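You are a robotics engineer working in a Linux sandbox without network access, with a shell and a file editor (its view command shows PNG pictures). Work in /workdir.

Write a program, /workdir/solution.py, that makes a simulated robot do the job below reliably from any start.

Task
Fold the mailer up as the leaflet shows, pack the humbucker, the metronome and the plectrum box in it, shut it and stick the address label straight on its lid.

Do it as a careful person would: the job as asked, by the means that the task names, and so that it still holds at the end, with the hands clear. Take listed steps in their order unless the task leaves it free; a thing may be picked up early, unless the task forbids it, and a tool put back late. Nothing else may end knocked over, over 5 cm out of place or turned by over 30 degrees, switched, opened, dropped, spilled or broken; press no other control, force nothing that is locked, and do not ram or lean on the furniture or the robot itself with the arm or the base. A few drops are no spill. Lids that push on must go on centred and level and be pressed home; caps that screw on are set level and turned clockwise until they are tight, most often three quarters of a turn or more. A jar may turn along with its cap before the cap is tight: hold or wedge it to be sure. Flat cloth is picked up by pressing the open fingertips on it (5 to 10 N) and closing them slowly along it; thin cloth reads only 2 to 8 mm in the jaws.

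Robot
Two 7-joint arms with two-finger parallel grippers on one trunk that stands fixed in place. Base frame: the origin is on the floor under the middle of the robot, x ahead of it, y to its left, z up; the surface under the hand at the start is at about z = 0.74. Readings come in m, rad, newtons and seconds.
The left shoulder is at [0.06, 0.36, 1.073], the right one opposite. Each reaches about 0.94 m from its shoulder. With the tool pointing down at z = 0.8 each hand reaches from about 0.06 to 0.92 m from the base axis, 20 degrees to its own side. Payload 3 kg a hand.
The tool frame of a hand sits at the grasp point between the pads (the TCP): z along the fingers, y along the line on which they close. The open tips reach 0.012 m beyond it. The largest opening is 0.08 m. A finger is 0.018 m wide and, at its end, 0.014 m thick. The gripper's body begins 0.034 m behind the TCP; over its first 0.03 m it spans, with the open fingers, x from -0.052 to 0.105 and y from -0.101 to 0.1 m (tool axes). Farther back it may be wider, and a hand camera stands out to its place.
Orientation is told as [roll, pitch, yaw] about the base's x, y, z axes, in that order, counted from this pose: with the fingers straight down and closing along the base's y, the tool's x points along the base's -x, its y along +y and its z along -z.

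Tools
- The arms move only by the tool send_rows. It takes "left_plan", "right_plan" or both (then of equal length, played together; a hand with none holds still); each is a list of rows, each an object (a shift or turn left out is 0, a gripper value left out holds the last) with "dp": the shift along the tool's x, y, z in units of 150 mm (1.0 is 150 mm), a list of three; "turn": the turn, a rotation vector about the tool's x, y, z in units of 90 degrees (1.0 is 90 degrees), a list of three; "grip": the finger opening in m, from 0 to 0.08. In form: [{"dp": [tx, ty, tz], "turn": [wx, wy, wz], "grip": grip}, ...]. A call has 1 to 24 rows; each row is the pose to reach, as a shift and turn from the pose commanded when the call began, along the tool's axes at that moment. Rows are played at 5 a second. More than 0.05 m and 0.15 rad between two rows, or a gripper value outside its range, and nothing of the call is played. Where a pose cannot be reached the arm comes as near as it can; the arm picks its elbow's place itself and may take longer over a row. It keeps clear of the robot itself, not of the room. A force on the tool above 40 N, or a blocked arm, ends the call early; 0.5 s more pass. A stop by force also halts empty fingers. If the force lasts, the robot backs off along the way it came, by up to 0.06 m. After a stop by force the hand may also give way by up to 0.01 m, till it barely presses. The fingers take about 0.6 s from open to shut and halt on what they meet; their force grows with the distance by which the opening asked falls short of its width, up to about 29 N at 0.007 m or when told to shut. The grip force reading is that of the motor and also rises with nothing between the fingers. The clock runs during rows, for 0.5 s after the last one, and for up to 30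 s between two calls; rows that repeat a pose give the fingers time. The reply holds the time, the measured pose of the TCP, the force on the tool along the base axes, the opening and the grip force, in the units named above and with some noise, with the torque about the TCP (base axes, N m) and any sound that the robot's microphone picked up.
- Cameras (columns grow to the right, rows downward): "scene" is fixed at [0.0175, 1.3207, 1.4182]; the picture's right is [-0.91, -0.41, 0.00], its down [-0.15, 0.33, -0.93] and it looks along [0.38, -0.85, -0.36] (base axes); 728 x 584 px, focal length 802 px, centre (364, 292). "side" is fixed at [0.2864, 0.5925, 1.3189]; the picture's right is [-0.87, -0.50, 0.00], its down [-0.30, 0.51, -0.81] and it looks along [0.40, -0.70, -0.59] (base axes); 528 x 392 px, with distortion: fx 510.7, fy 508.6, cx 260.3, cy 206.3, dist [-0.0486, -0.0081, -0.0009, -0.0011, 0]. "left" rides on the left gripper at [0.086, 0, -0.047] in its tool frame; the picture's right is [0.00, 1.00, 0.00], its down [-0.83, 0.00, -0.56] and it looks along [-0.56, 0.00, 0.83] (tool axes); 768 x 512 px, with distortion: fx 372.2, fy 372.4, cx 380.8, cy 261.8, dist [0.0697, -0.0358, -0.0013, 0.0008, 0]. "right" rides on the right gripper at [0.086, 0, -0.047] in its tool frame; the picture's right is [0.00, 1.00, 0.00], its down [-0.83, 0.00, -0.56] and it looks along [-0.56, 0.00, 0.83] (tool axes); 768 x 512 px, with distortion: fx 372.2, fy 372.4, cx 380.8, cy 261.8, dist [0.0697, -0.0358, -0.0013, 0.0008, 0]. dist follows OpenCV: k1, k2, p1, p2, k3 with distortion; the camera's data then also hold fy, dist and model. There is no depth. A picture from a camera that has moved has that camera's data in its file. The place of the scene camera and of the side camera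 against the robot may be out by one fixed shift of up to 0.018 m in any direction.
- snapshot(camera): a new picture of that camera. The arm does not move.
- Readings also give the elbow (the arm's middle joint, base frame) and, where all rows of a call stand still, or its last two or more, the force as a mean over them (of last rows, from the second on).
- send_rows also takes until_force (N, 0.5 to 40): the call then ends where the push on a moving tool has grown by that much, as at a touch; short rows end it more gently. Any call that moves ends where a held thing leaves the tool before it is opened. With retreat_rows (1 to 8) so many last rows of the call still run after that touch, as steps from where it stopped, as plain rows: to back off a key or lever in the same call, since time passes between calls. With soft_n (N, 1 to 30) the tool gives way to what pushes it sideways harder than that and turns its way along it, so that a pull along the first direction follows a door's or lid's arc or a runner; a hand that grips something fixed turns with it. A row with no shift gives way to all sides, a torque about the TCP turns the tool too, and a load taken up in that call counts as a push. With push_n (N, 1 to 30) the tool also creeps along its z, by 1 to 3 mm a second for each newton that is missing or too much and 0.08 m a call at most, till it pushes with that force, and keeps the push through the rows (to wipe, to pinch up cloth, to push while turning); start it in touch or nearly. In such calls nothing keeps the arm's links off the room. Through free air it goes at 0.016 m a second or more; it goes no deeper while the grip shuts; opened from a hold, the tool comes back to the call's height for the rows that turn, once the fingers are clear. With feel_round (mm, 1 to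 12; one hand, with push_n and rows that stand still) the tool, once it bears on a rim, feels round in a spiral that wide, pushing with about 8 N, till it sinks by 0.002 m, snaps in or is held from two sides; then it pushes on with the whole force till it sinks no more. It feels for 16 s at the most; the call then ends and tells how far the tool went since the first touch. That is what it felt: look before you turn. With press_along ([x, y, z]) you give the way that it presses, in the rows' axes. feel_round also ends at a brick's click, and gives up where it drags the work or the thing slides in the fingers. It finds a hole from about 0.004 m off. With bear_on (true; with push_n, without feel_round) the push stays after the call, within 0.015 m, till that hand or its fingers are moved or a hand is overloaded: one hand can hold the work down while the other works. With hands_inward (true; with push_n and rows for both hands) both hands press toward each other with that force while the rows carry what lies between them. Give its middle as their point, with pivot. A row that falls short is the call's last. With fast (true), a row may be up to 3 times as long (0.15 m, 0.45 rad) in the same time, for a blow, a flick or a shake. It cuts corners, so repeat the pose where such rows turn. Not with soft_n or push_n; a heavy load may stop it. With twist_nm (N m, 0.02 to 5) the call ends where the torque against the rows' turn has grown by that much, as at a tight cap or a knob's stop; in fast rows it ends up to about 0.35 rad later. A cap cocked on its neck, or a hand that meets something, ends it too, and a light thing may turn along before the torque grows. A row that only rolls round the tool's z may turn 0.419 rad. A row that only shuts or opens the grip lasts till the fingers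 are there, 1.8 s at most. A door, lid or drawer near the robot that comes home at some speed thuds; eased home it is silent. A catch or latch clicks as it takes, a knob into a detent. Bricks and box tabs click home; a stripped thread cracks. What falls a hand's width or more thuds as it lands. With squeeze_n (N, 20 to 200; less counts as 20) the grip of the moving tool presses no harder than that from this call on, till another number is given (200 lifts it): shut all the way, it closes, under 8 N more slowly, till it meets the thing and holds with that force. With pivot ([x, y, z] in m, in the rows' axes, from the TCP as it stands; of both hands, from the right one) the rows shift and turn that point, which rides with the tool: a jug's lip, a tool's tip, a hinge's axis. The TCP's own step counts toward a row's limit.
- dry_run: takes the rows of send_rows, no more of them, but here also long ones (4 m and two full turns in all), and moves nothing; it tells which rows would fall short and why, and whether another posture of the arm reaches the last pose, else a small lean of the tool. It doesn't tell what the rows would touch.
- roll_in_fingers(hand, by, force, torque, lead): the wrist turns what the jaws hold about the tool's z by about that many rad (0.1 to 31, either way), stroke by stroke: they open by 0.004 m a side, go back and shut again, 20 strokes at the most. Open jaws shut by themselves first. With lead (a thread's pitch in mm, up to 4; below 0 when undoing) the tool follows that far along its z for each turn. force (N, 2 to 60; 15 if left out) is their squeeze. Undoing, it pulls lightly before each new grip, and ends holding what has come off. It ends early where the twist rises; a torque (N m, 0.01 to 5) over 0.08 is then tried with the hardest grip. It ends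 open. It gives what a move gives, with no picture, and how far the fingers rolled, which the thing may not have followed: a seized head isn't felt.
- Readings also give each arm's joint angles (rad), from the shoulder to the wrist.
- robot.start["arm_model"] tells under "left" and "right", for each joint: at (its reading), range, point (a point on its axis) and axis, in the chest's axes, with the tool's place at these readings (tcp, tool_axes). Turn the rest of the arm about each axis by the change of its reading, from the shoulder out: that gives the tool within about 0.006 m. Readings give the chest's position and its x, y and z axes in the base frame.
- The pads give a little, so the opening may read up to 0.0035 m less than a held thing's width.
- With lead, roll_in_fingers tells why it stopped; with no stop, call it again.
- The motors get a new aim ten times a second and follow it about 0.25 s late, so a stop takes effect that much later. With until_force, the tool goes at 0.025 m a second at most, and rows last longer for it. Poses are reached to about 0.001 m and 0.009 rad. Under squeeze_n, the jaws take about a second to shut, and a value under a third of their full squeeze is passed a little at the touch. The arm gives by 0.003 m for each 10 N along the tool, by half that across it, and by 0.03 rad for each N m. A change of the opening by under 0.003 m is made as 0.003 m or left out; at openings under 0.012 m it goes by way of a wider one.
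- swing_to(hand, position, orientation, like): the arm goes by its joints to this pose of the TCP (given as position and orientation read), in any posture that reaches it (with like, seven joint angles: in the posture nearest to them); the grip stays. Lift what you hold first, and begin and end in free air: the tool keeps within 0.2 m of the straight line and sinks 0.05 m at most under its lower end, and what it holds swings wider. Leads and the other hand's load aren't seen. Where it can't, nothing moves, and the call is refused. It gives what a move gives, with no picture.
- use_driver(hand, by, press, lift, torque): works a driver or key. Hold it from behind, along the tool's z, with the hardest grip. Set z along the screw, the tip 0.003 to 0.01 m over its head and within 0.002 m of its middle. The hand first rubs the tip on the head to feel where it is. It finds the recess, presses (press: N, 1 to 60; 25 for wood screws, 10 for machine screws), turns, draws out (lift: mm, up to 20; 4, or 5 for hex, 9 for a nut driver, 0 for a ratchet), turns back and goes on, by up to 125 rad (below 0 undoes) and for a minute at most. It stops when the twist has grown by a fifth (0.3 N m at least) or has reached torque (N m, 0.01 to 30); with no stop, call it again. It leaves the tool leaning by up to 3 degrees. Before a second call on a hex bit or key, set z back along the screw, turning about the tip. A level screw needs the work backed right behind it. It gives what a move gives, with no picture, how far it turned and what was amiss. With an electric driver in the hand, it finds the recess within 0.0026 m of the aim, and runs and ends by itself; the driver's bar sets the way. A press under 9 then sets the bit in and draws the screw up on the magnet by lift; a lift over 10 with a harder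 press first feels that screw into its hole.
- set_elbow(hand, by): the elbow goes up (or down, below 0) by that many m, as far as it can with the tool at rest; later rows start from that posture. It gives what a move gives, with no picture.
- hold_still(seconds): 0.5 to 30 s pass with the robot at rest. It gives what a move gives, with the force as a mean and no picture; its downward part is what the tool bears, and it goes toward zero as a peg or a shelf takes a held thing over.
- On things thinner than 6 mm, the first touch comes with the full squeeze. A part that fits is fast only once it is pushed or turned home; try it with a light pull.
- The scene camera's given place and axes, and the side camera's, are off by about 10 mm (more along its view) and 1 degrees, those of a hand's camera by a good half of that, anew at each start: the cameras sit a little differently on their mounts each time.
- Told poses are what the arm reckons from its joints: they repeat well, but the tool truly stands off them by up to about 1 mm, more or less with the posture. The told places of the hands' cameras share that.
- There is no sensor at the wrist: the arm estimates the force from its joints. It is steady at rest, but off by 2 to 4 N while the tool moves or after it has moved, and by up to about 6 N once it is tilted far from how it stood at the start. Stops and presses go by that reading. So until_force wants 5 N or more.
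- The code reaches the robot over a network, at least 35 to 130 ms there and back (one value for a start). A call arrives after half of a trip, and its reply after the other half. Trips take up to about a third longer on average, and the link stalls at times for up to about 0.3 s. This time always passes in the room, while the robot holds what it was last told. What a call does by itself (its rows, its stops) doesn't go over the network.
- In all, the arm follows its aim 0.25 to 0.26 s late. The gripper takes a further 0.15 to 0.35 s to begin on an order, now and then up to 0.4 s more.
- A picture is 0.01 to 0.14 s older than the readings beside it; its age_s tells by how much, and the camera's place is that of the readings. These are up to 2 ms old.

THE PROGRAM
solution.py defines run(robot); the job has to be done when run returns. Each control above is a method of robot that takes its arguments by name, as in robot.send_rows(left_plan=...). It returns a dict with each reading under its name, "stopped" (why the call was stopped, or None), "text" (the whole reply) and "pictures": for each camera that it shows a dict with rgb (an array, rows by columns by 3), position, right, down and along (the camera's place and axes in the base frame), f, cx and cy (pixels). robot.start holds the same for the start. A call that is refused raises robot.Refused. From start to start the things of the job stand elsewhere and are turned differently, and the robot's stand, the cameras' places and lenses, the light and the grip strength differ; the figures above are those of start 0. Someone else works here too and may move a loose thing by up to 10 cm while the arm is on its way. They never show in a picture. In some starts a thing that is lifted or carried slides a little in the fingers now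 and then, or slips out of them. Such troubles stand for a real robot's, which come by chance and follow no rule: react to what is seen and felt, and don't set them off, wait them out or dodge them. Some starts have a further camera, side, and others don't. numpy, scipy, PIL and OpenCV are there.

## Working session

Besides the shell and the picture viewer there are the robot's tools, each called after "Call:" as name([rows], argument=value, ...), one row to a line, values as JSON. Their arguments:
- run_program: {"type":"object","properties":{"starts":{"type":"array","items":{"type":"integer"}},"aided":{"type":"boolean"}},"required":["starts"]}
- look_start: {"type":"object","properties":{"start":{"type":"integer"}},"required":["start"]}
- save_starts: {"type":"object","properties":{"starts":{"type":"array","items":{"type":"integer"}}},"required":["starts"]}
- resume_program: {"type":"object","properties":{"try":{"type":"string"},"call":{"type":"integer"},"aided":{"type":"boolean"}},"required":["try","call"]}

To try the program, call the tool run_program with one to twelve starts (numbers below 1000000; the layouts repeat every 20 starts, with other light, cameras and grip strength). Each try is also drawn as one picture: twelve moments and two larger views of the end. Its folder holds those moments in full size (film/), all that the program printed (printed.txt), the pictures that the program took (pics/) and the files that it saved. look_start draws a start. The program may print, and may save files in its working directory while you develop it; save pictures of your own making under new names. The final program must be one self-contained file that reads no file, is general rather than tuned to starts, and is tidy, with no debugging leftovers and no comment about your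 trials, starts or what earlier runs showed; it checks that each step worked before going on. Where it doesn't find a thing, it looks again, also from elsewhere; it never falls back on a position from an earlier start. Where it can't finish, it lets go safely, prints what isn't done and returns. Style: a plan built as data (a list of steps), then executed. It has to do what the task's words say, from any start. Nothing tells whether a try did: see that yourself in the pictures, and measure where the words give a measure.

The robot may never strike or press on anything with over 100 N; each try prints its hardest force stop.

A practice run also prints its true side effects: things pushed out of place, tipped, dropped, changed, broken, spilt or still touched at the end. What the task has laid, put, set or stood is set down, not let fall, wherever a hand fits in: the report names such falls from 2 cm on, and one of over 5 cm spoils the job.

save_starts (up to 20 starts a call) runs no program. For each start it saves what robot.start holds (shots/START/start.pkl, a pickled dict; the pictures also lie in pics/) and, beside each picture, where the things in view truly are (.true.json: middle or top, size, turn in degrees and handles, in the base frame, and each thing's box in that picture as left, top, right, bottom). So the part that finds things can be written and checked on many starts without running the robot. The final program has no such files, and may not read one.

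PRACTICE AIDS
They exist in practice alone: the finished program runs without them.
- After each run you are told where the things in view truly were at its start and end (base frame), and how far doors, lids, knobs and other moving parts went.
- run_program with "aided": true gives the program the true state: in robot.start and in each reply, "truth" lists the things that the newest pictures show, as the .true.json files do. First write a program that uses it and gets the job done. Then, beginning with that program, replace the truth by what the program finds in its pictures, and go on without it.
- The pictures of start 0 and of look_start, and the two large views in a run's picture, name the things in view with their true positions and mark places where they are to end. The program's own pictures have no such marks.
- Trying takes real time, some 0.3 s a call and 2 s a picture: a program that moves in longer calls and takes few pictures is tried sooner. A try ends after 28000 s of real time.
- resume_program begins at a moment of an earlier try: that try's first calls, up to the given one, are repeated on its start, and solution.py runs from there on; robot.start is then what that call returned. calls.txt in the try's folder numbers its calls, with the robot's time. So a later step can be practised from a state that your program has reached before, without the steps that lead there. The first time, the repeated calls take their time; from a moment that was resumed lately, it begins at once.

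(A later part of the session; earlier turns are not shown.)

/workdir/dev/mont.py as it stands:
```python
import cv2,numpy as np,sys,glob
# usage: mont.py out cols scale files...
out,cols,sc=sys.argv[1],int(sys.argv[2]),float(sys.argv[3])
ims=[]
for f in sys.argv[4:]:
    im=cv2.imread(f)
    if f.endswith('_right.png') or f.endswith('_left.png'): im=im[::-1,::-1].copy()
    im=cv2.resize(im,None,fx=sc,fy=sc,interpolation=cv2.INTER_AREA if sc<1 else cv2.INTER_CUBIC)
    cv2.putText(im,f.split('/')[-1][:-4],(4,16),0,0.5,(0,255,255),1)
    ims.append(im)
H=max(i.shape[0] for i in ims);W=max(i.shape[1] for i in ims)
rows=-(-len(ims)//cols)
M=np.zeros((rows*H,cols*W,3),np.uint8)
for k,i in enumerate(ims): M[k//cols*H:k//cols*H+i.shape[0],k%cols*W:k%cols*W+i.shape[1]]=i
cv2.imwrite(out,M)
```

```bash
cd /workdir; cat tr.sh; ./tr.sh 075_start118 533 600 | cut -c1-200; ls runs/075_start118/pics | tail -22 | tr '\n' ' '
```

```text
#!/bin/bash
# tr.sh run from to [q]: trace lines
sed -n "$2,$3p" runs/$1/trace.txt | grep -v 'snapshot' | sed 's/  */ /g; s/\[ /[/g; s/send_rows //; s/ (the readings.*//; s/stopped in/STOP/' | if [ -z "$4" ]; then sed 's/ q\[[^]]*\]//g'; else cat; fi | cut -c1-260
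533 shut_lid/__enter__/held_down t=891.3 L p[509.3 309.7 982. ] F[0.6 -0.2 1.4] w79.8 R p[520.2 -142.4 981.4] F[0.2 0. -0.6] w79.8 
534 shut_lid/__enter__/held_down t=892.4 L p[508. 316.8 982.3] F[-0.9 -0.7 0.6] w79.8 R p[520.2 -142.3 981.4] F[0. 0.3 -0.6] w79.8 
535 swing_to shut_lid/__enter__/held_down/swing t=895.1 L p[508.3 298.2 943.1] F[-5.1 -2.3 0.5] w79.8 R p[520.2 -142.2 981.5] F[-0.3 -0.8 -1.1] w79.8 
536 hold_still shut_lid/__enter__/held_down/swing/wait t=896.1 L p[508.1 298.3 942.9] F[-5.1 -2.2 0.4] w79.8 R p[520.2 -142.3 981.5] F[-0.3 -0.4 -1.1] w79.8 
537 shut_lid/__enter__/held_down/swing t=897.4 L p[508. 298.3 942.9] F[-4.6 -2.5 -0.2] w67.8 R p[520.2 -142.3 981.5] F[-0.4 -0.4 -1.2] w79.8 
538 shut_lid/__enter__/held_down/bear t=899.3 L p[516.3 161. 811. ] F[-3.8 -1.6 1.1] w67.8 R p[520.2 -142.3 981.4] F[0.1 -0.1 -0.3] w79.8 
539 shut_lid/__enter__/held_down/bear t=900.6 L p[516.7 160.2 806.6] F[-4.4 -2.1 11.4] w67.8 R p[520. -142.4 981.6] F[0. -0.3 -0.1] w79.8 
540 shut_lid/__enter__/held_down/bear t=901.8 L p[518.3 158.8 806.2] F[-3.8 -4. 20.9] w67.8 R p[519.9 -142.5 981.6] F[0.3 0. -0.1] w79.8 
541 shut_lid t=905.5 L p[518. 158.7 806.1] F[-2.8 -2.9 21.3] w67.8 R p[545.9 58.2 897.4] F[-0.7 -0.2 -1.1] w79.8 
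542 shut_lid t=909.3 L p[517.9 158.5 806.1] F[-2.4 -3.4 20.9] w67.8 R p[472.6 54.4 878.6] F[0.8 -1. 1. ] w80.1 
543 shut_lid t=910.4 L p[517.8 158.3 806. ] F[-3.1 -3.5 21.2] w67.8 R p[490.3 53.8 869.6] F[1.9 -2.7 -0.6] w42.3 
544 shut_lid t=911.8 L p[517.8 158.4 806. ] F[-2.3 -2.3 23.4] w67.8 R p[484.4 54.9 860.4] F[-0.7 0.6 1.8] w39.3 
545 shut_lid t=912.7 L p[517.7 158.4 805.9] F[-1.2 -5. 20.5] w67.5 R p[489.1 55.3 853.6] F[-2. 0.3 1.9] w44.4 
546 shut_lid t=913.6 L p[518. 158.4 805.9] F[-3.4 -3. 24.2] w68.1 R p[495.2 55.5 846.7] F[-3.9 -0.6 3.3] w44.7 
547 shut_lid t=914.7 L p[517.8 158.5 805.8] F[-3.6 -2.7 24.4] w67.5 R p[498. 55.6 841.3] F[-3.6 0.7 4.2] w40.2 
548 shut_lid t=915.6 L p[517.9 158.5 805.9] F[-2.2 -3.5 20.2] w67.8 R p[494.7 55.4 835. ] F[-2. 0.4 3.1] w39.9 
549 shut_lid t=916.6 L p[517.9 158.4 805.9] F[-2.6 -3.1 21.2] w67.8 R p[491.1 54.8 825.8] F[-1.4 -0.7 3.9] w40.5 
550 shut_lid t=917.5 L p[517.9 158.4 805.9] F[-2.4 -3. 20.8] w67.8 R p[488.6 54.6 821.5] F[0.4 0.1 3.2] w39.0 
551 shut_lid t=918.8 L p[517.9 158.5 805.9] F[-2.7 -3. 21.4] w67.8 R p[486.5 54.5 817.5] F[3.4 1.2 3.8] w37.2 
552 shut_lid t=920.2 L p[517.9 158.5 805.9] F[-2.8 -2.8 21.4] w67.8 R p[485. 54.6 816.6] F[5.1 0.6 3.8] w37.5 
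553 shut_lid t=921.4 L p[517.8 158.5 805.8] F[-3.4 -2.4 21.6] w67.8 R p[484.2 54.7 817.5] F[6.9 0.8 7. ] w36.9 
554 shut_lid t=922.5 L p[517.7 158.5 805.8] F[-3.9 -2.2 22.9] w67.8 R p[473.3 54.7 819.7] F[10.6 0.9 7. ] w62.1 
555 shut_lid t=923.5 L p[517.6 158.6 805.7] F[-3.6 -1.9 21.7] w67.8 R p[473.5 54.5 821.6] F[11.1 -1.4 19.8] w62.4 
556 shut_lid t=925.0 L p[517.5 158.7 805.7] F[-3.3 -2.2 21.3] w67.8 R p[472.3 54.6 820.9] F[14.8 -2.6 24.9] w63.3 
557 hold_still shut_lid/wait t=930.6 L p[517.2 158.9 805.9] F[-4.5 -1.6 21.8] w68.1 R p[471.6 54.7 820.1] F[13.6 -1.7 23.7] w63.0 
558 shut_lid t=934.7 L p[517.7 160.1 806.3] F[-3.1 -2.3 22.8] w67.8 R p[519.5 56.6 961.2] F[-0.8 -0.2 -0.9] w60.3 
559 shut_lid/__exit__/held_down/unbear t=935.5 L p[515.2 172.4 823.9] F[-3.9 -2.5 2.1] w67.8 R p[519.9 56.5 960.8] F[-1.2 0.6 -0.9] w60.3 
560 hold_still shut_lid/__exit__/held_down/unbear/wait t=936.5 L p[515.2 172.5 823.9] F[-3.9 -2.7 1.9] w67.8 R p[519.9 56.6 960.9] F[-1.1 0.1 -1. ] w60.3 
561 shut_lid/__exit__/held_down/unbear t=937.5 L p[512.5 201.1 866.8] F[-3.5 -1.4 1. ] w67.8 R p[519.9 56.6 960.9] F[-0.1 0.2 -0.5] w60.3 
562 shut_lid/__exit__/held_down t=939.0 L p[507.4 298.7 942.7] F[-1.9 -1.4 0.3] w67.8 R p[520. 56.4 960.8] F[0.1 0. -0.8] w60.3 
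563 swing_to shut_lid/__exit__/held_down/swing t=942.1 L p[510. 256.6 981.9] F[-1.2 -1.1 0.2] w67.8 R p[519.8 56.3 961. ] F[-1. 0.2 -0.1] w60.3 
564 hold_still shut_lid/__exit__/held_down/swing/wait t=943.1 L p[510.3 256.5 982.1] F[-0.9 -1.1 -0.2] w67.8 R p[519.9 56.4 960.9] F[-0.5 0.3 -0.2] w60.3 
565 shut_lid/__exit__/held_down/swing t=944.4 L p[510.3 256.5 982.1] F[-1. -1.1 -0.2] w79.8 R p[519.9 56.4 960.9] F[-0.8 0.2 -0.2] w60.3 
566 look/views_from/travel t=945.1 L p[520.1 257. 982.3] F[-0.8 -1.9 0.5] w79.8 R p[519.7 56.8 960.9] F[-0.7 -0.1 0.2] w60.3 
567 look/views_from/travel t=946.7 L p[520.1 257.2 982.1] F[-0.3 -0.8 1.3] w79.8 R p[519.7 -143.8 981. ] F[-1.2 -0.2 -0.8] w80.1 
568 hold_still look/views_from/wait t=947.8 L p[520. 256.9 982.1] F[-0.1 -0.3 1.1] w79.8 R p[519.9 -143.5 981. ] F[-1.5 -0.9 -1.3] w80.1 
571 shut_lid/__enter__/held_down t=953.7 L p[511.9 309.6 982. ] F[-0.3 -3.1 0.3] w79.8 R p[520. -143.3 981. ] F[-1.2 -0.8 -1.1] w80.1 
572 shut_lid/__enter__/held_down t=954.8 L p[510.8 317.1 981.6] F[0. -1.6 0.8] w79.8 R p[519.9 -143.3 981. ] F[-1.1 -0.9 -1.4] w80.1 
573 swing_to shut_lid/__enter__/held_down/swing t=957.5 L p[510.8 298.1 942.6] F[-4.1 -2.6 1.2] w79.8 R p[520. -143.3 981. ] F[-1.2 -0.3 -0.8] w80.1 
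574 hold_still shut_lid/__enter__/held_down/swing/wait t=958.5 L p[510.9 298.3 942.7] F[-4.5 -2.3 1.5] w79.8 R p[519.9 -143.3 981. ] F[-1.2 -0.4 -0.4] w80.1 
575 shut_lid/__enter__/held_down/swing t=959.7 L p[511.7 297.5 942.6] F[-4.3 -1. 1.6] w67.8 R p[519.9 -143.3 981. ] F[-1.2 -0.5 -0.4] w80.1 
576 shut_lid/__enter__/held_down/bear t=961.7 L p[513.1 161. 810.8] F[-3.8 -2. 1.7] w67.8 R p[519.9 -143.3 981. ] F[-1.3 -0.4 -0.5] w80.1 
577 shut_lid/__enter__/held_down/bear t=963.0 L p[514.8 160.5 806.6] F[-3.7 -3.2 14. ] w67.8 R p[519.7 -143.4 981.1] F[-1.3 -0.6 -0.3] w80.1 
578 shut_lid/__enter__/held_down/bear t=964.2 L p[515. 159.7 806.4] F[-3.3 -2.3 24.3] w67.8 R p[519.6 -143.5 981.2] F[-1.1 -0.4 -0.3] w80.1 
579 shut_lid t=966.9 L p[514.9 159.5 806.4] F[-3.3 -2.8 22.4] w67.8 R p[538.9 56.3 897.9] F[0.3 -1.2 0.1] w80.1 
580 shut_lid t=970.7 L p[514.9 159.5 806.4] F[-2.9 -3.4 23. ] w67.8 R p[465.4 55.4 877.7] F[-0.3 -1.3 -2.1] w80.1 
581 shut_lid t=971.8 L p[515.1 159.5 806.4] F[-3. -3.6 21.6] w67.8 R p[482.6 55.8 869.1] F[-0.6 -1.5 -0.2] w42.0 
582 shut_lid t=973.3 L p[514.9 159.6 806.4] F[-3. -3.7 21.9] w67.8 R p[477.7 55.5 859.3] F[0.4 1.1 -0.9] w39.0 
583 shut_lid t=974.2 L p[515.1 159.5 806.4] F[-2.9 -3.7 21.6] w67.8 R p[483.5 55.8 852.3] F[-0.9 0.8 0.1] w44.1 
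584 shut_lid t=975.2 L p[515. 159.5 806.4] F[-2.8 -3.3 22.8] w67.8 R p[489. 56.5 845.3] F[0.3 -0.1 0.1] w44.1 
585 shut_lid t=976.6 L p[515. 159.5 806.4] F[-2.9 -3.1 22.1] w67.8 R p[492.2 55.8 839.8] F[0.2 -0.6 0.2] w39.0 
586 shut_lid t=977.6 L p[515. 159.4 806.4] F[-2.9 -3.5 21.9] w67.8 R p[490.4 55.6 837.4] F[2.4 -1. 7.9] w38.1 
587 shut_lid t=979.0 L p[514.7 159.2 806.3] F[-2.6 -3.6 20.3] w67.8 R p[487.5 55.8 836.9] F[4.9 -4.8 26.2] w36.6 
588 shut_lid t=980.2 L p[515.6 159.6 806.7] F[-1.4 1.2 5.6] w67.8 R p[486.2 56.9 839.1] F[-2. 1.7 9. ] w35.1 STOP row 2 (right hand): the force on the tool passed its limit at 40 N
589 back_off t=981.4 L p[515.5 159.6 808.7] F[-1.7 -0.9 1. ] w79.8 R p[486.3 56.8 838.9] F[0. 1.3 6.8] w35.1 
590 back_off t=985.4 L p[514. 217.5 999.7] F[-2.6 -1.7 1.2] w79.8 R p[486.3 56.8 838.6] F[-0.3 1.1 6.5] w35.1 
591 back_off t=986.8 L p[514.2 217.4 999. ] F[-2. -1.3 0.5] w79.8 R p[486.5 56.2 839.3] F[-0.2 0.1 0.4] w79.8 
592 back_off t=989.7 L p[514.1 217.5 999.1] F[-2.2 -1.3 1.5] w79.8 R p[454.6 55.8 997.1] F[0. 1. 0.5] w79.8 
593 swing_to back_off/swing t=992.4 L p[480.1 239.6 1042. ] F[0. 0.2 0.3] w79.8 R p[454.8 55.7 997.1] F[-0.1 -0.1 1. ] w79.8 
594 hold_still back_off/swing/wait t=993.5 L p[480. 239.6 1041.9] F[-0.5 0.2 0.6] w79.8 R p[454.7 55.7 997.1] F[-0.1 -0.1 1.3] w79.8 
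595 back_off/swing t=994.2 L p[479.3 240.4 1042. ] F[-0.8 0.1 0.8] w79.8 R p[454.7 55.7 997.1] F[-0.1 0.2 1.1] w79.8 
596 swing_to back_off/swing t=997.8 L p[479.4 240.3 1041.9] F[-0.5 -3.6 1. ] w79.8 R p[480.1 -239.6 1042.5] F[0.4 -0.4 -0.4] w79.8 
597 hold_still back_off/swing/wait t=998.9 L p[479.4 240.3 1041.9] F[-0.5 -3.6 1. ] w79.8 R p[480.1 -239.5 1042.3] F[0.5 -1.1 -0.4] w79.8 
598 back_off/swing t=999.6 L p[479.4 240.3 1041.9] F[-0.5 -3.6 1. ] w79.8 R p[480.7 -240.3 1042.2] F[0.2 -0.8 -0.7] w79.8 
599 swing_to back_off/swing t=1000.4 L p[479.4 240.3 1041.9] F[-0.4 -3.3 1.6] w79.8 R p[480.6 -240.2 1042.3] F[0.4 -0.8 -0.7] w79.8 
600 hold_still back_off/swing/wait t=1001.5 L p[479.4 240.3 1041.9] F[-0.3 -3.4 1.5] w79.8 R p[480.6 -240.2 1042.2] F[0.2 -0.7 -0.5] w79.8 
532_right.json 532_right.png 558_left.json 558_left.png 559_right.json 559_right.png 584_left.json 584_left.png 585_right.json 585_right.png 623_left.json 623_left.png 624_right.json 624_right.png 665_left.json 665_left.png 666_right.json 666_right.png 708_left.json 708_left.png 709_right.json 709_right.png 
```

```bash
cd /workdir; ./tr.sh 075_start107 634 692 | grep "shut_lid t\|shut_lid/wait" | cut -c1-200;  for k in 108 100; do echo $k; grep "shut_lid t\|shut_lid/wait" runs/075_start$k/trace.txt | sed 's/  */ /g; s/ q\[[^]]*\]//g' | sed 's/.* R p/R p/' | tr '\n' ';' | cut -c1-1100; echo; done; P=runs/075_start118/pics; python3 dev/mont.py /tmp/m.png 2 1 $P/558_left.png $P/559_right.png $P/584_left.png $P/585_right.png
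```

```text
634 shut_lid t=1085.6 L p[513.6 161.5 807.5] F[-1.7 7.8 21.2] w67.9 R p[539. 56.9 898.4] F[-0.9 -0.4 0.6] w80.1 
635 shut_lid t=1089.4 L p[513.6 161.6 807.5] F[-1.5 7.9 21.2] w67.9 R p[465.9 55.7 879. ] F[0.7 -0.6 4.1] w80.1 
636 shut_lid t=1090.7 L p[514.2 161.6 807.2] F[-1.5 8.4 22.6] w68.3 R p[483.4 55.8 870.4] F[0.8 -2.3 1.3] w42.3 
637 shut_lid t=1092.1 L p[513.9 162.2 806.4] F[0.3 8.8 22.6] w67.9 R p[477.5 56.2 861.5] F[-0.5 1.9 2.5] w39.2 
638 shut_lid t=1093.6 L p[513.9 162.1 806.4] F[-0.3 8.7 22.8] w67.9 R p[482.7 56.2 854.6] F[-4.6 0. 4.1] w44.8 
639 shut_lid t=1094.7 L p[513.9 162.1 806.4] F[0. 8.4 22.7] w67.9 R p[488.1 56.2 848.2] F[-4.4 0.2 3.8] w44.8 
640 shut_lid t=1096.2 L p[513.9 162. 806.4] F[-0.1 8.5 22.5] w67.9 R p[491.5 56.1 842. ] F[-6. -0.1 3.4] w40.3 
641 shut_lid t=1098.0 L p[513.9 161.9 806.4] F[-0.2 8.3 22.5] w67.9 R p[488.9 56.3 836.4] F[-1.4 0.6 3.9] w38.1 
642 shut_lid t=1099.0 L p[513.9 161.9 806.4] F[-0.3 8. 22.3] w67.9 R p[485. 56.4 828.2] F[-2.1 0.7 4.7] w38.1 
643 shut_lid t=1100.1 L p[514. 161.9 806.4] F[-0.7 8.6 23.6] w67.9 R p[481.8 56.2 822.7] F[0.5 2.3 2.6] w38.5 
644 shut_lid t=1101.6 L p[513.9 161.8 806.3] F[-0.1 7.9 21.9] w67.9 R p[479.3 55.7 819.8] F[-3.3 1.4 1.3] w35.7 STOP row 1 (right hand): the held thing left the tool; the commanded pose is now the mea
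645 shut_lid t=1102.4 L p[511.1 161.8 805.7] F[-1.1 10.4 31.4] w67.9 R p[479.5 56. 818.5] F[-4.7 0.1 3.1] w36.0 
646 shut_lid t=1104.6 L p[511.4 161.5 806.1] F[-0.8 6.3 4.1] w67.9 R p[476.7 55.1 816.1] F[-5.1 1.2 3. ] w35.3 STOP row 1 (right hand): the held thing left the tool; the commanded pose is now the meas
647 shut_lid t=1105.4 L p[512.5 161.7 805.7] F[-1.2 7.3 14.9] w67.9 R p[476.4 55.3 814.7] F[-3.3 -1.1 3.7] w35.7 
648 shut_lid t=1106.8 L p[512.4 162. 805.9] F[-1.2 5.2 2.3] w67.9 R p[475.4 56.1 816.1] F[-1.5 0.7 2.6] w33.9 STOP row 1 (right hand): the held thing left the tool; the commanded pose is now the measu
649 shut_lid t=1107.7 L p[512.5 161.5 805.7] F[-1.3 7.3 12. ] w67.9 R p[475.2 55.9 815.8] F[0.2 1.9 5.2] w34.3 
650 shut_lid t=1108.9 L p[512.3 161.5 805.3] F[-1.6 6.8 11.3] w67.9 R p[463.4 55.5 817.4] F[3.2 1.1 4.3] w61.2 
651 shut_lid t=1109.9 L p[512.3 161.5 805.2] F[-1.1 6.7 10.4] w67.9 R p[463.8 55.4 819.4] F[6. -3.8 16.3] w61.2 
652 shut_lid t=1110.9 L p[512.2 161.5 805.2] F[-1.5 7. 10.7] w68.3 R p[462.7 55.5 819.1] F[11.4 -3.7 21.4] w61.9 
653 hold_still shut_lid/wait t=1116.5 L p[512.3 161.5 805.2] F[-1.3 6.7 10.6] w67.9 R p[461.7 55.8 818.6] F[9.7 -3.7 21.3] w61.9 
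654 shut_lid t=1120.8 L p[512.4 161.4 805.2] F[-1.1 6.5 10.2] w67.9 R p[513.5 55.6 961.5] F[-2.2 0.8 -0.2] w60.5 
675 shut_lid t=1154.9 L p[511.6 156.4 807.3] F[-3.3 6.7 21. ] w67.9 R p[527.7 49.3 897.7] F[-1.7 0.8 0.4] w80.1 
676 shut_lid t=1158.8 L p[511.6 156.4 807.3] F[-3.5 6.4 21.3] w67.9 R p[454.8 54.3 877.8] F[-1.3 -0.3 2.5] w80.1 
677 shut_lid t=1160.0 L p[511.6 156.3 807.3] F[-3.6 6.5 24.1] w67.9 R p[471.5 53.2 869. ] F[-1.9 -1.6 1.1] w42.0 
678 shut_lid t=1161.4 L p[511.6 156.3 807.3] F[-2.6 6.5 21.4] w67.9 R p[466.8 53.1 859.2] F[-1.2 0.3 2.7] w38.8 
679 shut_lid t=1162.5 L p[511.6 156.3 807.3] F[-2.6 5.7 20.5] w67.9 R p[472.5 53.4 852.9] F[-1.5 0.3 -1.1] w44.1 
680 shut_lid t=1163.5 L p[511.6 156.3 807.3] F[-3. 6.9 21.6] w67.9 R p[477.2 53. 845.5] F[-2.2 0.6 0. ] w44.1 
681 shut_lid t=1164.5 L p[511.5 156.3 807.3] F[-2.4 5.6 20.5] w67.9 R p[482. 52.2 840.4] F[-0.8 -0.2 0.5] w38.8 
682 shut_lid t=1166.3 L p[511.5 156.3 807.3] F[-2.7 6.3 21. ] w67.9 R p[477.8 52.8 834. ] F[-2. 2. 2.] w39.2 
683 shut_lid t=1167.4 L p[511.5 156.2 807.2] F[-2.9 6.5 23.4] w67.9 R p[474.6 51.7 825.2] F[-4.1 0.1 2.3] w39.2 
684 shut_lid t=1168.4 L p[511.5 156.3 807.3] F[-2.3 6.2 20.7] w67.9 R p[470.8 52.8 819.7] F[-0.8 -0.8 1.6] w38.8 
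685 shut_lid t=1170.5 L p[511.5 156.2 807.2] F[-2.7 6.4 20.8] w67.9 R p[467.6 53.6 817. ] F[-1.3 1.4 -0.5] w35.0 
686 shut_lid t=1171.3 L p[511.5 156.2 807.2] F[-3.3 6.9 21.6] w67.9 R p[464.5 53.2 814.1] F[-1.1 2. -2.1] w35.0 
687 shut_lid t=1172.2 L p[511.5 156.2 807.2] F[-3.1 6.9 21.4] w67.9 R p[463.2 54.1 813.7] F[-0.5 2. 0. ] w35.0 
688 shut_lid t=1173.4 L p[511.5 156.2 807.2] F[-3.1 6.9 21.1] w67.9 R p[449.9 55.3 814.3] F[1.2 -0.7 0.3] w59.8 
689 shut_lid t=1174.5 L p[511.5 156.2 807.2] F[-3. 6.3 22.8] w67.9 R p[447.4 55.2 809.5] F[-0.5 0.6 0. ] w59.8 
690 shut_lid t=1175.6 L p[511.5 156.2 807.2] F[-2.5 6.5 20.9] w67.9 R p[443.8 55.1 806.5] F[0.4 0.4 1.6] w60.2 
691 hold_still shut_lid/wait t=1181.2 L p[511.5 156.1 807.2] F[-2.8 6.5 21. ] w67.9 R p[443.7 55. 806.2] F[-0.2 0.3 1.7] w59.8 
692 shut_lid t=1185.4 L p[511.5 156. 807.2] F[-3.1 6.5 21.4] w67.9 R p[502.7 51. 961.7] F[-2.4 0.8 1.1] w59.8 
108
R p[546.5 59.2 898.6] F[-0.4 -0.7 -0.1] w80.1 ;R p[472.6 59.5 877.8] F[3. 0.7 3.1] w80.1 ;R p[490. 59.4 870.1] F[1.2 2.9 0.7] w42.3 ;R p[485.1 59.4 861. ] F[-0.1 -1.1 1.2] w39.2 ;R p[488.8 59.8 853.4] F[-2.8 -1.1 3.9] w44.5 ;R p[494.8 59.7 847.6] F[-5.9 -0.8 3. ] w44.8 ;R p[497.9 60.1 841.3] F[-4.7 0.6 2.9] w40.6 ;R p[494.3 59.7 834.4] F[-2.4 0.2 3.3] w40.3 ;R p[491.4 59.8 827. ] F[-1.5 -1.3 3. ] w40.3 ;R p[488.3 59.8 821.3] F[-1.9 -1.8 2.1] w39.2 stopped in row 2 (right hand): the held thing left the tool; the commanded pose is now the measured one;R p[488.3 59.8 821.2] F[-2. -2.1 2.3] w38.1 ;R p[486.7 59.7 817.6] F[-0.4 -1.2 2.5] w37.2 stopped in row 1 (right hand): the held thing left the tool; the commanded pose is now the measured one;R p[486.1 59.7 818.4] F[-0.3 -0.9 2.7] w36.1 ;R p[483.4 59.6 815.7] F[ 0.5 -1.1 3.1] w35.6 ;R p[482.5 60.1 816.7] F[ 0.8 -1.2 1.7] w34.4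 stopped in row 1 (right hand): the held thing left the tool; the commanded pose is now the measured one;R p[482.2 60.2 816.3] F[ 1.6 -1.5 5.6] w34.7 ;R p[471.2 60.5 818.2] F[5.9 1.5 6.8] w61.3 ;R p[471.4 60.9 820.

100
R p[557.8 59.9 898.1] F[-0.6 -1.6 1. ] w79.6 ;R p[484.3 59.6 878.8] F[ 2.2 -0.8 2.4] w79.8 ;R p[501.6 59.3 870.3] F[ 2.5 -0.1 0.8] w41.6 ;R p[496.7 58.9 861.1] F[ 0.5 -1. 3.3] w38.6 ;R p[501.4 59.3 854.3] F[-1.7 -2.2 4.3] w44.9 ;R p[506.6 59.4 847.7] F[-4.9 -1.7 4.6] w45.1 ;R p[509.7 59.4 841.7] F[-5.1 -1.6 5.5] w39.7 ;R p[506.7 60.1 835.2] F[-4.8 0.5 5. ] w39.7 ;R p[502.9 59.8 827.2] F[-4.2 -2.7 4.8] w39.5 ;R p[498.9 59.8 822. ] F[-5.4 -0.4 5.4] w39.5 ;R p[497.3 59.9 818.5] F[-2.2 -2. 4.7] w35.9 ;R p[494.4 59.7 815.6] F[-0.2 2. 3.5] w35.7 ;R p[492. 59.5 814.5] F[ 1.1 -0.4 4.7] w34.2 stopped in row 1 (right hand): the held thing left the tool; the commanded pose is now the measured one;R p[492.3 59.7 814.7] F[ 1.2 -0.6 2.1] w34.0 ;R p[481.1 59.2 815.6] F[ 1.5 -0.7 3.5] w60.5 ;R p[477.6 59.6 810.5] F[2.4 0.3 4.1] w60.3 ;R p[473.8 59. 807.2] F[ 4.6 -1.2 5.1] w60.5 ;R p[473.6 59.2 807.2] F[ 3.4 -1.4 4.6] w60.3 ;R p[532.1 59.8 961.7] F[-0.3 -0.5 1.1] w60.1 ;
```

View /tmp/m.png

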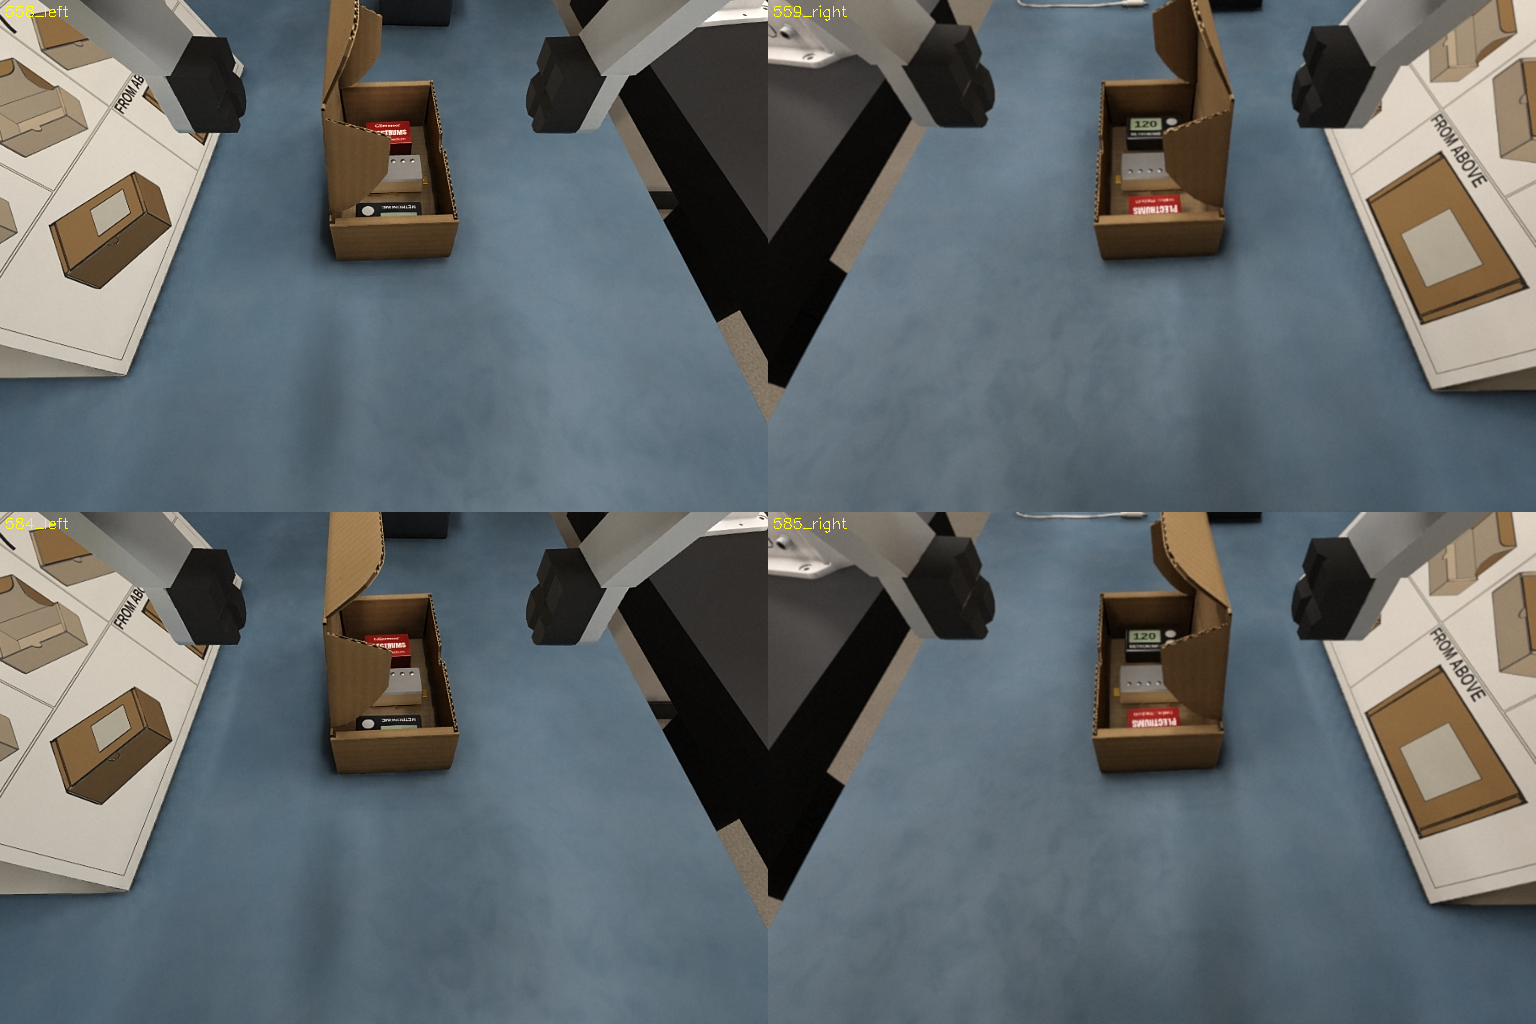

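```bash
cd /workdir; for k in 107 118 115 100 104 106 108 112; do echo "-- $k"; grep -A9 "== 11" runs/075_start$k/printed.txt | grep -E "^   (mailer|humb)" | head -2 | sed 's/ err.*//; s/addr.*//; s/\(humb\|metr\|plec\) \[[^]]*\] true/\1/g' | tr '\n' ' '; echo; sed -n '/== 16/,/== 17/p' runs/075_start$k/printed.txt | grep -E "==|^   mailer" | cut -c1-150;  done; ./tr.sh 075_start118 388 421 | grep "pack" | cut -c1-110
```

```text
-- 107
   mailer [511.9  58.2 -89.1]    humb [ 512.   58. -180.] metr [516. 120.  -4.] plec [516.   2.   2.]  
== 16 shut the lid (call 625, t 1066)
   mailer [502.5  49.6 -94. ] err [ 0.5 -0.4  0. ] l86/91 tf88/89 rlw90/96 llw90/95 low90/90 lwt90/79 liw90/100 bw91/91 fw90/90 lfe90/89 lbe90/89 rfe9
== 17 lay the label on the lid (call 704, t 1200)
-- 118
   mailer [519.5  56.9 -87.1]    humb [520.  59.   3.] metr [520. 122.   2.] plec [ 522.    0. -176.]  
== 16 shut the lid (call 532, t 885)
   mailer [513.7  57.7 -89.7] err [-0.3 -1.3  0.3] l78/78 tf91/99 rlw90/95 llw90/98 bw91/91 fw90/90 lfe90/89 lbe90/89 low90/90 lwt90/95 liw90/84 rfe90
-- 115
   mailer [480.8  69.3 -90.1]    humb [479.  69. 180.] metr [485. 128.  -2.] plec [484.  11.   1.]  
== 16 shut the lid (call 603, t 1003)
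   mailer [481.8  70.  -90.7] err [-0.2 -0.   0.3] l90/90 tf90/90 rlw90/96 llw90/96 bw92/91 fw93/89 lfe90/89 lbe90/89 low90/90 lwt90/95 liw90/84 rfe90
== 17 lay the label on the lid (call 645, t 1068)
-- 100
   mailer [531.2  59.4 -89.9]    humb [529.  60. 180.] metr [538. 116.  -7.] plec [534.   3.   5.]  
== 16 shut the lid (call 549, t 953)
   mailer [531.9  59.6 -89.8] err [-0.1 -0.4  0.2] l88/89 tf90/90 rlw90/96 llw90/97 bw91/91 fw93/89 lfe90/89 lbe90/89 low90/90 lwt90/95 liw90/84 rfe90
== 17 lay the label on the lid (call 588, t 1018)
-- 104
   mailer [514.4  59.5 -89.5]    humb [515.  60.   0.] metr [520. 121.  -4.] plec [ 517.    1. -179.]  
== 16 shut the lid (call 574, t 972)
   mailer [510.6  61.6 -91.4] err [-0.4  0.6 -0.4] l90/90 tf90/89 rlw90/96 llw90/96 bw91/91 fw94/90 lfe90/89 lbe90/89 low90/90 lwt90/95 liw90/84 rfe90
== 17 lay the label on the lid (call 652, t 1103)
-- 106
   mailer [516.7  57.8 -89.8]    humb [517.  59.   0.] metr [522. 118. 177.] plec [519.   3.   4.]  
== 16 shut the lid (call 546, t 909)
   mailer [515.5  58.9 -89.3] err [-0.5 -0.1 -0.3] l91/91 tf90/89 rlw90/95 llw90/96 bw91/91 fw94/90 lfe90/89 lbe90/89 low90/90 lwt90/95 liw90/84 rfe90
== 17 lay the label on the lid (call 623, t 1036)
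-- 108
   mailer [518.7  60.1 -90. ]    humb [520.  59. 180.] metr [523. 121. 178.] plec [ 522.    2. -177.]  
== 16 shut the lid (call 524, t 850)
   mailer [517.3  60.1 -91.7] err [0.3 0.1 0.3] l90/91 tf90/89 rlw90/96 llw90/96 bw91/91 fw94/90 lfe90/89 lbe90/89 low90/90 lwt90/95 liw90/84 rfe90/89
== 17 lay the label on the lid (call 603, t 976)
-- 112
   mailer [518.2  58.8 -88.5]    humb [ 519.   60. -180.] metr [519. 125. 180.] plec [523.   2.   3.]  
== 16 shut the lid (call 551, t 896)
   mailer [517.3  60.7 -88.9] err [ 0.3 -0.3  0.1] l88/89 tf90/91 rlw90/97 llw90/132 bw91/91 fw93/89 lfe90/89 lbe90/89 low90/90 lwt90/95 liw90/84 rfe9
== 17 lay the label on the lid (call 589, t 959)
389 pack/travel t=645.5 L p[475.2 256.5 952.8] F[-0.8 -2.7 -0.1] w79.8 R p[510.1 -141.4 981.7] F[0.6 -0.4 0.1]
390 pack/spread t=648.7 L p[513. 58.4 765.5] F[-0.7 0.8 1.7] w0.0 R p[510. -140.9 981.9] F[-0.4 -0.1 -0.8] w80
391 pack/spread t=651.6 L p[513. 58.2 765.6] F[-0.6 0.5 1.3] w33.0 R p[510. -141. 981.8] F[-0.2 -0.1 -0.6] w80
392 pack/spread t=652.8 L p[485.4 57. 842.7] F[0. 0.4 -0.2] w33.0 R p[510.2 -141.1 981.7] F[-0.9 -0.8 -0.8] w8
393 pack t=654.7 L p[471.9 316.8 951.8] F[0.1 -2.2 0.3] w33.0 R p[510.1 -141.4 981.7] F[0.4 -0.6 -1.5] w80.1 
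394 pack/pick/sight/views_from/travel t=656.3 L p[419.5 401.2 921.7] F[-0.3 -2. 0.9] w80.1 R p[510. -140.9 981
395 hold_still pack/pick/sight/views_from/wait t=657.4 L p[419.5 401.1 921.8] F[-0.3 -2.1 0.9] w80.1 R p[510. 
397 pack/pick t=659.0 L p[411.5 399.5 788.4] F[-0.1 -0.8 -0.2] w60.0 R p[509.8 -141.3 982. ] F[-0.2 -0.6 -1.3]
398 pack/pick t=661.4 L p[411.9 399.7 761.1] F[0.4 -0.6 0.7] w60.0 R p[510. -141. 981.8] F[0.5 0.2 -2.5] w80.1
399 pack/pick/grip t=663.0 L p[411.8 399.8 761.1] F[0.8 -0.6 1.2] w37.8 R p[510. -141. 981.8] F[0.5 0. -2.1] w
400 pack/pick t=663.7 L p[411.5 399.1 788. ] F[-0.5 -1.7 -1.7] w37.8 R p[510.4 -140.9 981.6] F[-0.1 0.6 -1.3] 
401 pack/carry t=665.0 L p[442.7 347.8 788.5] F[-0.2 -2.3 -1.8] w37.8 R p[510.3 -140.6 981.7] F[-0.4 0.6 -1.1]
402 pack/carry t=666.2 L p[474.7 296. 788.8] F[0. -0.5 -0.8] w37.8 R p[510.4 -140.6 981.6] F[-0.5 0.6 -1. ] w8
403 pack/carry t=667.3 L p[478. 226.8 788. ] F[-1. 0.1 -2. ] w37.8 R p[510.4 -140.6 981.5] F[-0.6 0.7 -0.8] w8
404 pack/carry t=668.4 L p[477.8 206.5 831.8] F[0.1 -0.2 -2.1] w37.8 R p[510.3 -140.5 981.7] F[-0.1 -0.1 -0.3]
405 pack/carry t=669.9 L p[485.6 56.9 831.5] F[1.2 1.2 -1. ] w37.8 R p[510.5 -140.6 981.6] F[-0.5 -0.7 -1.4] w
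406 pack/carry t=670.8 L p[510.8 57.9 824.9] F[0.4 -1.2 -0.5] w37.8 R p[510.6 -140.7 981.6] F[0.3 -0.7 -1.6] w
407 pack t=673.8 L p[510.8 57.6 764.5] F[-0.6 0.1 -0.3] w37.8 R p[510.4 -140.7 981.6] F[0.4 -0.8 -1.5] w80.1 
408 pack/grip t=675.2 L p[510.8 57.7 764.5] F[0.2 0.3 0.6] w43.8 R p[510.4 -140.7 981.6] F[0.4 -0.8 -1.7] w80.
409 pack t=677.1 L p[464.6 56.3 922.8] F[-1.6 -1.5 -0.3] w79.8 R p[510.5 -140.8 981.5] F[-0.2 -1.4 -0.8] w80.1
417 swing_to is_packed/views_from/travel/swing t=688.0 L p[469.5 54.3 922.2] F[0.2 -0.8 -0.8] w79.8 R p[515.7 
418 hold_still is_packed/views_from/travel/swing/wait t=689.0 L p[469.4 53.9 922. ] F[0.4 -0.8 -0.6] w79.8 R p
419 is_packed/views_from/travel/swing t=689.8 L p[469.4 53.9 922. ] F[0.4 -0.9 -0.6] w79.8 R p[515.7 -143.1 98
420 hold_still is_packed/views_from/wait t=690.8 L p[469.4 53.9 922. ] F[0.3 -0.9 -0.6] w79.8 R p[515.7 -143.1
```

```bash
cd /workdir; ./tr.sh 075_start115 158 172 q | sed 's/L p.* R p/R p/' | cut -c1-250; grep -n "fold_front_wall" runs/075_start115/trace.txt | sed -n '10,22p' | sed 's/  */ /g; s/L p.* R p/R p/' | cut -c1-200; echo; grep "fold_front_wall" runs/075_start118/trace.txt | sed -n '4,13p' | sed 's/  */ /g; s/L p.* R p/R p/' | cut -c1-200; grep -A1 "== 3" runs/075_start115/printed.txt
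```

```text
160 fold_front_wall/bear t=254.3 R p[450.1 -161.6 982.9] F[-0.3 -2.7 0.6] w80.1 q[0.54, -0.2, -0.07, 2.54, -0.02, 0.8, -1.09] 
161 fold_front_wall/bear t=255.6 R p[450.1 -161.6 982.8] F[0.2 -2.5 -0.1] w80.1 q[0.54, -0.2, -0.07, 2.54, -0.02, 0.8, -1.09] 
162 fold_front_wall/bear t=256.8 R p[449.9 -161.6 982.9] F[0.3 -2.6 -0.2] w80.1 q[0.54, -0.2, -0.07, 2.54, -0.02, 0.8, -1.09] 
163 swing_to fold_front_wall/swing t=259.9 R p[379.6 -168.9 876.4] F[-2. -1.1 1.6] w80.1 q[-0.07, -0.1, 0.48, 2.8, -1.74, 0.14, -1.03] 
164 hold_still fold_front_wall/swing/wait t=261.0 R p[379.7 -168.9 876.5] F[-2. -1.2 1.6] w80.1 q[-0.07, -0.1, 0.48, 2.8, -1.74, 0.14, -1.03] 
165 fold_front_wall/swing t=261.7 R p[379.7 -168.9 876.5] F[-2.1 -1.1 1.7] w80.1 q[-0.07, -0.1, 0.48, 2.8, -1.74, 0.14, -1.03] 
166 fold_front_wall t=263.4 R p[276.4 -123.6 852.6] F[-1.2 -1.9 -0.5] w80.1 q[0.13, -0.18, 0.66, 2.94, -1.6, 0.24, -0.79] STOP row 6 (right hand): the arm was blocked (arm 
167 back_off t=264.1 R p[276.8 -123.8 852.6] F[-1.3 -2.2 -0.6] w80.1 q[0.13, -0.18, 0.66, 2.93, -1.6, 0.24, -0.79] 
168 back_off t=268.1 R p[277. -124.1 852.5] F[-1.1 -2.3 -0.4] w80.1 q[0.13, -0.18, 0.66, 2.93, -1.6, 0.24, -0.79] 
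169 back_off t=268.9 R p[277. -124. 855.4] F[-1.1 -2.7 -0.7] w80.1 q[0.14, -0.2, 0.66, 2.94, -1.56, 0.23, -0.83] 
170 back_off t=271.3 R p[260.5 -123.7 890.6] F[-1.8 -1. -1.4] w80.1 q[1.33, -0.41, -0.5, 3.03, -1.4, 0.56, -1.06] right hand out of reach, approached as far as the arm can: 
171 swing_to back_off/swing t=272.6 R p[260.3 -123.4 890.4] F[-1.8 -1.5 -0.8] w80.1 q[1.33, -0.41, -0.5, 3.03, -1.4, 0.56, -1.06] 
172 hold_still back_off/swing/wait t=273.6 R p[260. -123.8 890.5] F[-2. -1.5 -0.8] w80.1 q[1.32, -0.41, -0.5, 3.03, -1.4, 0.56, -1.06] 
191:191 send_rows fold_front_wall/bear t=298.8 R p[ 449.3 -160.7 982.9] F[-3. -2.9 0.4] w80.1 q[0.54, -0.2, -0.06, 2.54, -0.01, 0.8, -1.09] 
192:192 swing_to fold_front_wall/swing t=301.9 R p[ 379.2 -168.1 876.8] F[-1.4 0. 2.8] w80.1 q[-0.02, -0.1, 0.44, 2.81, -1.74, 0.15, -1.02] 
193:193 hold_still fold_front_wall/swing/wait t=302.9 R p[ 379.3 -168.2 876.7] F[-1.2 0. 3. ] w80.1 q[-0.02, -0.1, 0.44, 2.81, -1.74, 0.15, -1.02] 
194:194 send_rows fold_front_wall/swing t=303.7 R p[ 379.6 -169.5 875.9] F[-1.4 0.4 3.9] w80.1 q[-0.02, -0.1, 0.43, 2.8, -1.73, 0.14, -1.04] 
195:195 send_rows fold_front_wall t=309.4 R p[261.6 -39.3 787.1] F[-8.7 -1.6 0.4] w80.1 q[0.42, 0.29, 0.58, 2.67, -1.73, 0.54, -0.56] 
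196:196 send_rows fold_front_wall t=310.8 R p[284.4 -38.1 775.4] F[-7.3 -3.2 10.3] w80.1 q[0.4, 0.35, 0.54, 2.62, -1.8, 0.55, -0.55] 
197:197 hold_still fold_front_wall/wait t=321.3 R p[284.7 -38.1 775.4] F[-6.5 -3. 9.9] w80.1 q[0.4, 0.35, 0.54, 2.62, -1.8, 0.55, -0.55] 
198:198 send_rows fold_front_wall t=325.1 R p[ 380.8 -169.6 876.3] F[-2. -1.9 -0.1] w80.1 q[0.1, -0.09, 0.3, 2.8, -1.73, 0.15, -1.06] 
199:199 swing_to fold_front_wall/swing t=328.2 R p[ 449.9 -160. 982.1] F[-1.8 -2.3 -1.4] w80.1 q[0.47, -0.2, 0.01, 2.54, 0.0, 0.8, -1.12] 
200:200 hold_still fold_front_wall/swing/wait t=329.2 R p[ 449.6 -160.1 982.2] F[-1.9 -2.3 -1.5] w80.1 q[0.47, -0.2, 0.01, 2.54, -0.0, 0.8, -1.12] 
201:201 send_rows fold_front_wall/swing t=330.0 R p[ 450.2 -160.2 982.4] F[-1.9 -2.1 -2.2] w80.1 q[0.47, -0.2, 0.0, 2.55, 0.01, 0.79, -1.12] 
202:202 send_rows fold_front_wall/unbear t=330.7 R p[ 450.7 -160.1 982.1] F[-1.5 -2. -2.2] w80.1 q[0.47, -0.2, 0.0, 2.55, 0.01, 0.79, -1.12] 
203:203 hold_still fold_front_wall/unbear/wait t=331.8 R p[ 450.5 -160.1 982.2] F[-1.8 -2. -2.2] w80.1 q[0.47, -0.2, 0.0, 2.55, 0.01, 0.79, -1.12] 

135 swing_to fold_front_wall/swing t=197.0 R p[ 379.6 -169.5 876.9] F[1. 0.2 0.9] w80.1 q[-0.07, -0.1, 0.47, 2.8, -1.79, 0.12, -1.01] 
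136 hold_still fold_front_wall/swing/wait t=198.1 R p[ 379.6 -170.2 876.1] F[1.2 0.7 0.6] w80.1 q[-0.07, -0.1, 0.47, 2.8, -1.8, 0.13, -1.0] 
137 send_rows fold_front_wall/swing t=198.8 R p[ 380. -170. 876.3] F[ 0.2 -0.6 0.5] w80.1 q[-0.07, -0.1, 0.47, 2.8, -1.75, 0.14, -1.04] 
138 send_rows fold_front_wall t=204.2 R p[266.5 -38.6 786.1] F[-3.8 0.1 0.3] w80.1 q[0.38, 0.3, 0.6, 2.66, -1.74, 0.55, -0.57] 
139 send_rows fold_front_wall t=205.5 R p[288.5 -36.9 775. ] F[-6.2 0.5 9.3] w80.1 q[0.36, 0.36, 0.56, 2.61, -1.81, 0.56, -0.56] 
140 hold_still fold_front_wall/wait t=216.1 R p[289. -36.9 774.9] F[-5. 0.8 9.1] w80.1 q[0.37, 0.37, 0.56, 2.61, -1.81, 0.56, -0.56] 
141 send_rows fold_front_wall t=219.8 R p[ 380.7 -170.4 876.6] F[ 0.8 1.6 -0.1] w80.1 q[0.07, -0.1, 0.33, 2.8, -1.75, 0.14, -1.05] 
142 swing_to fold_front_wall/swing t=222.9 R p[ 449.8 -159.4 981.8] F[-0.5 0.1 0.3] w80.1 q[0.46, -0.2, 0.02, 2.55, 0.0, 0.79, -1.13] 
143 hold_still fold_front_wall/swing/wait t=224.0 R p[ 449.6 -159.5 982.1] F[-0.2 0.3 0.3] w80.1 q[0.46, -0.2, 0.02, 2.55, 0.0, 0.79, -1.13] 
144 send_rows fold_front_wall/swing t=224.7 R p[ 450.1 -158.9 982. ] F[-0.3 -0.6 0.5] w80.1 q[0.46, -0.19, 0.02, 2.54, 0.0, 0.8, -1.13] 
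== 3 raise the back wall (call 139, t 217)
   mailer [319.3  39.6 270.9] err [  0.3  -0.4 359.9] bw24/23 | 
```

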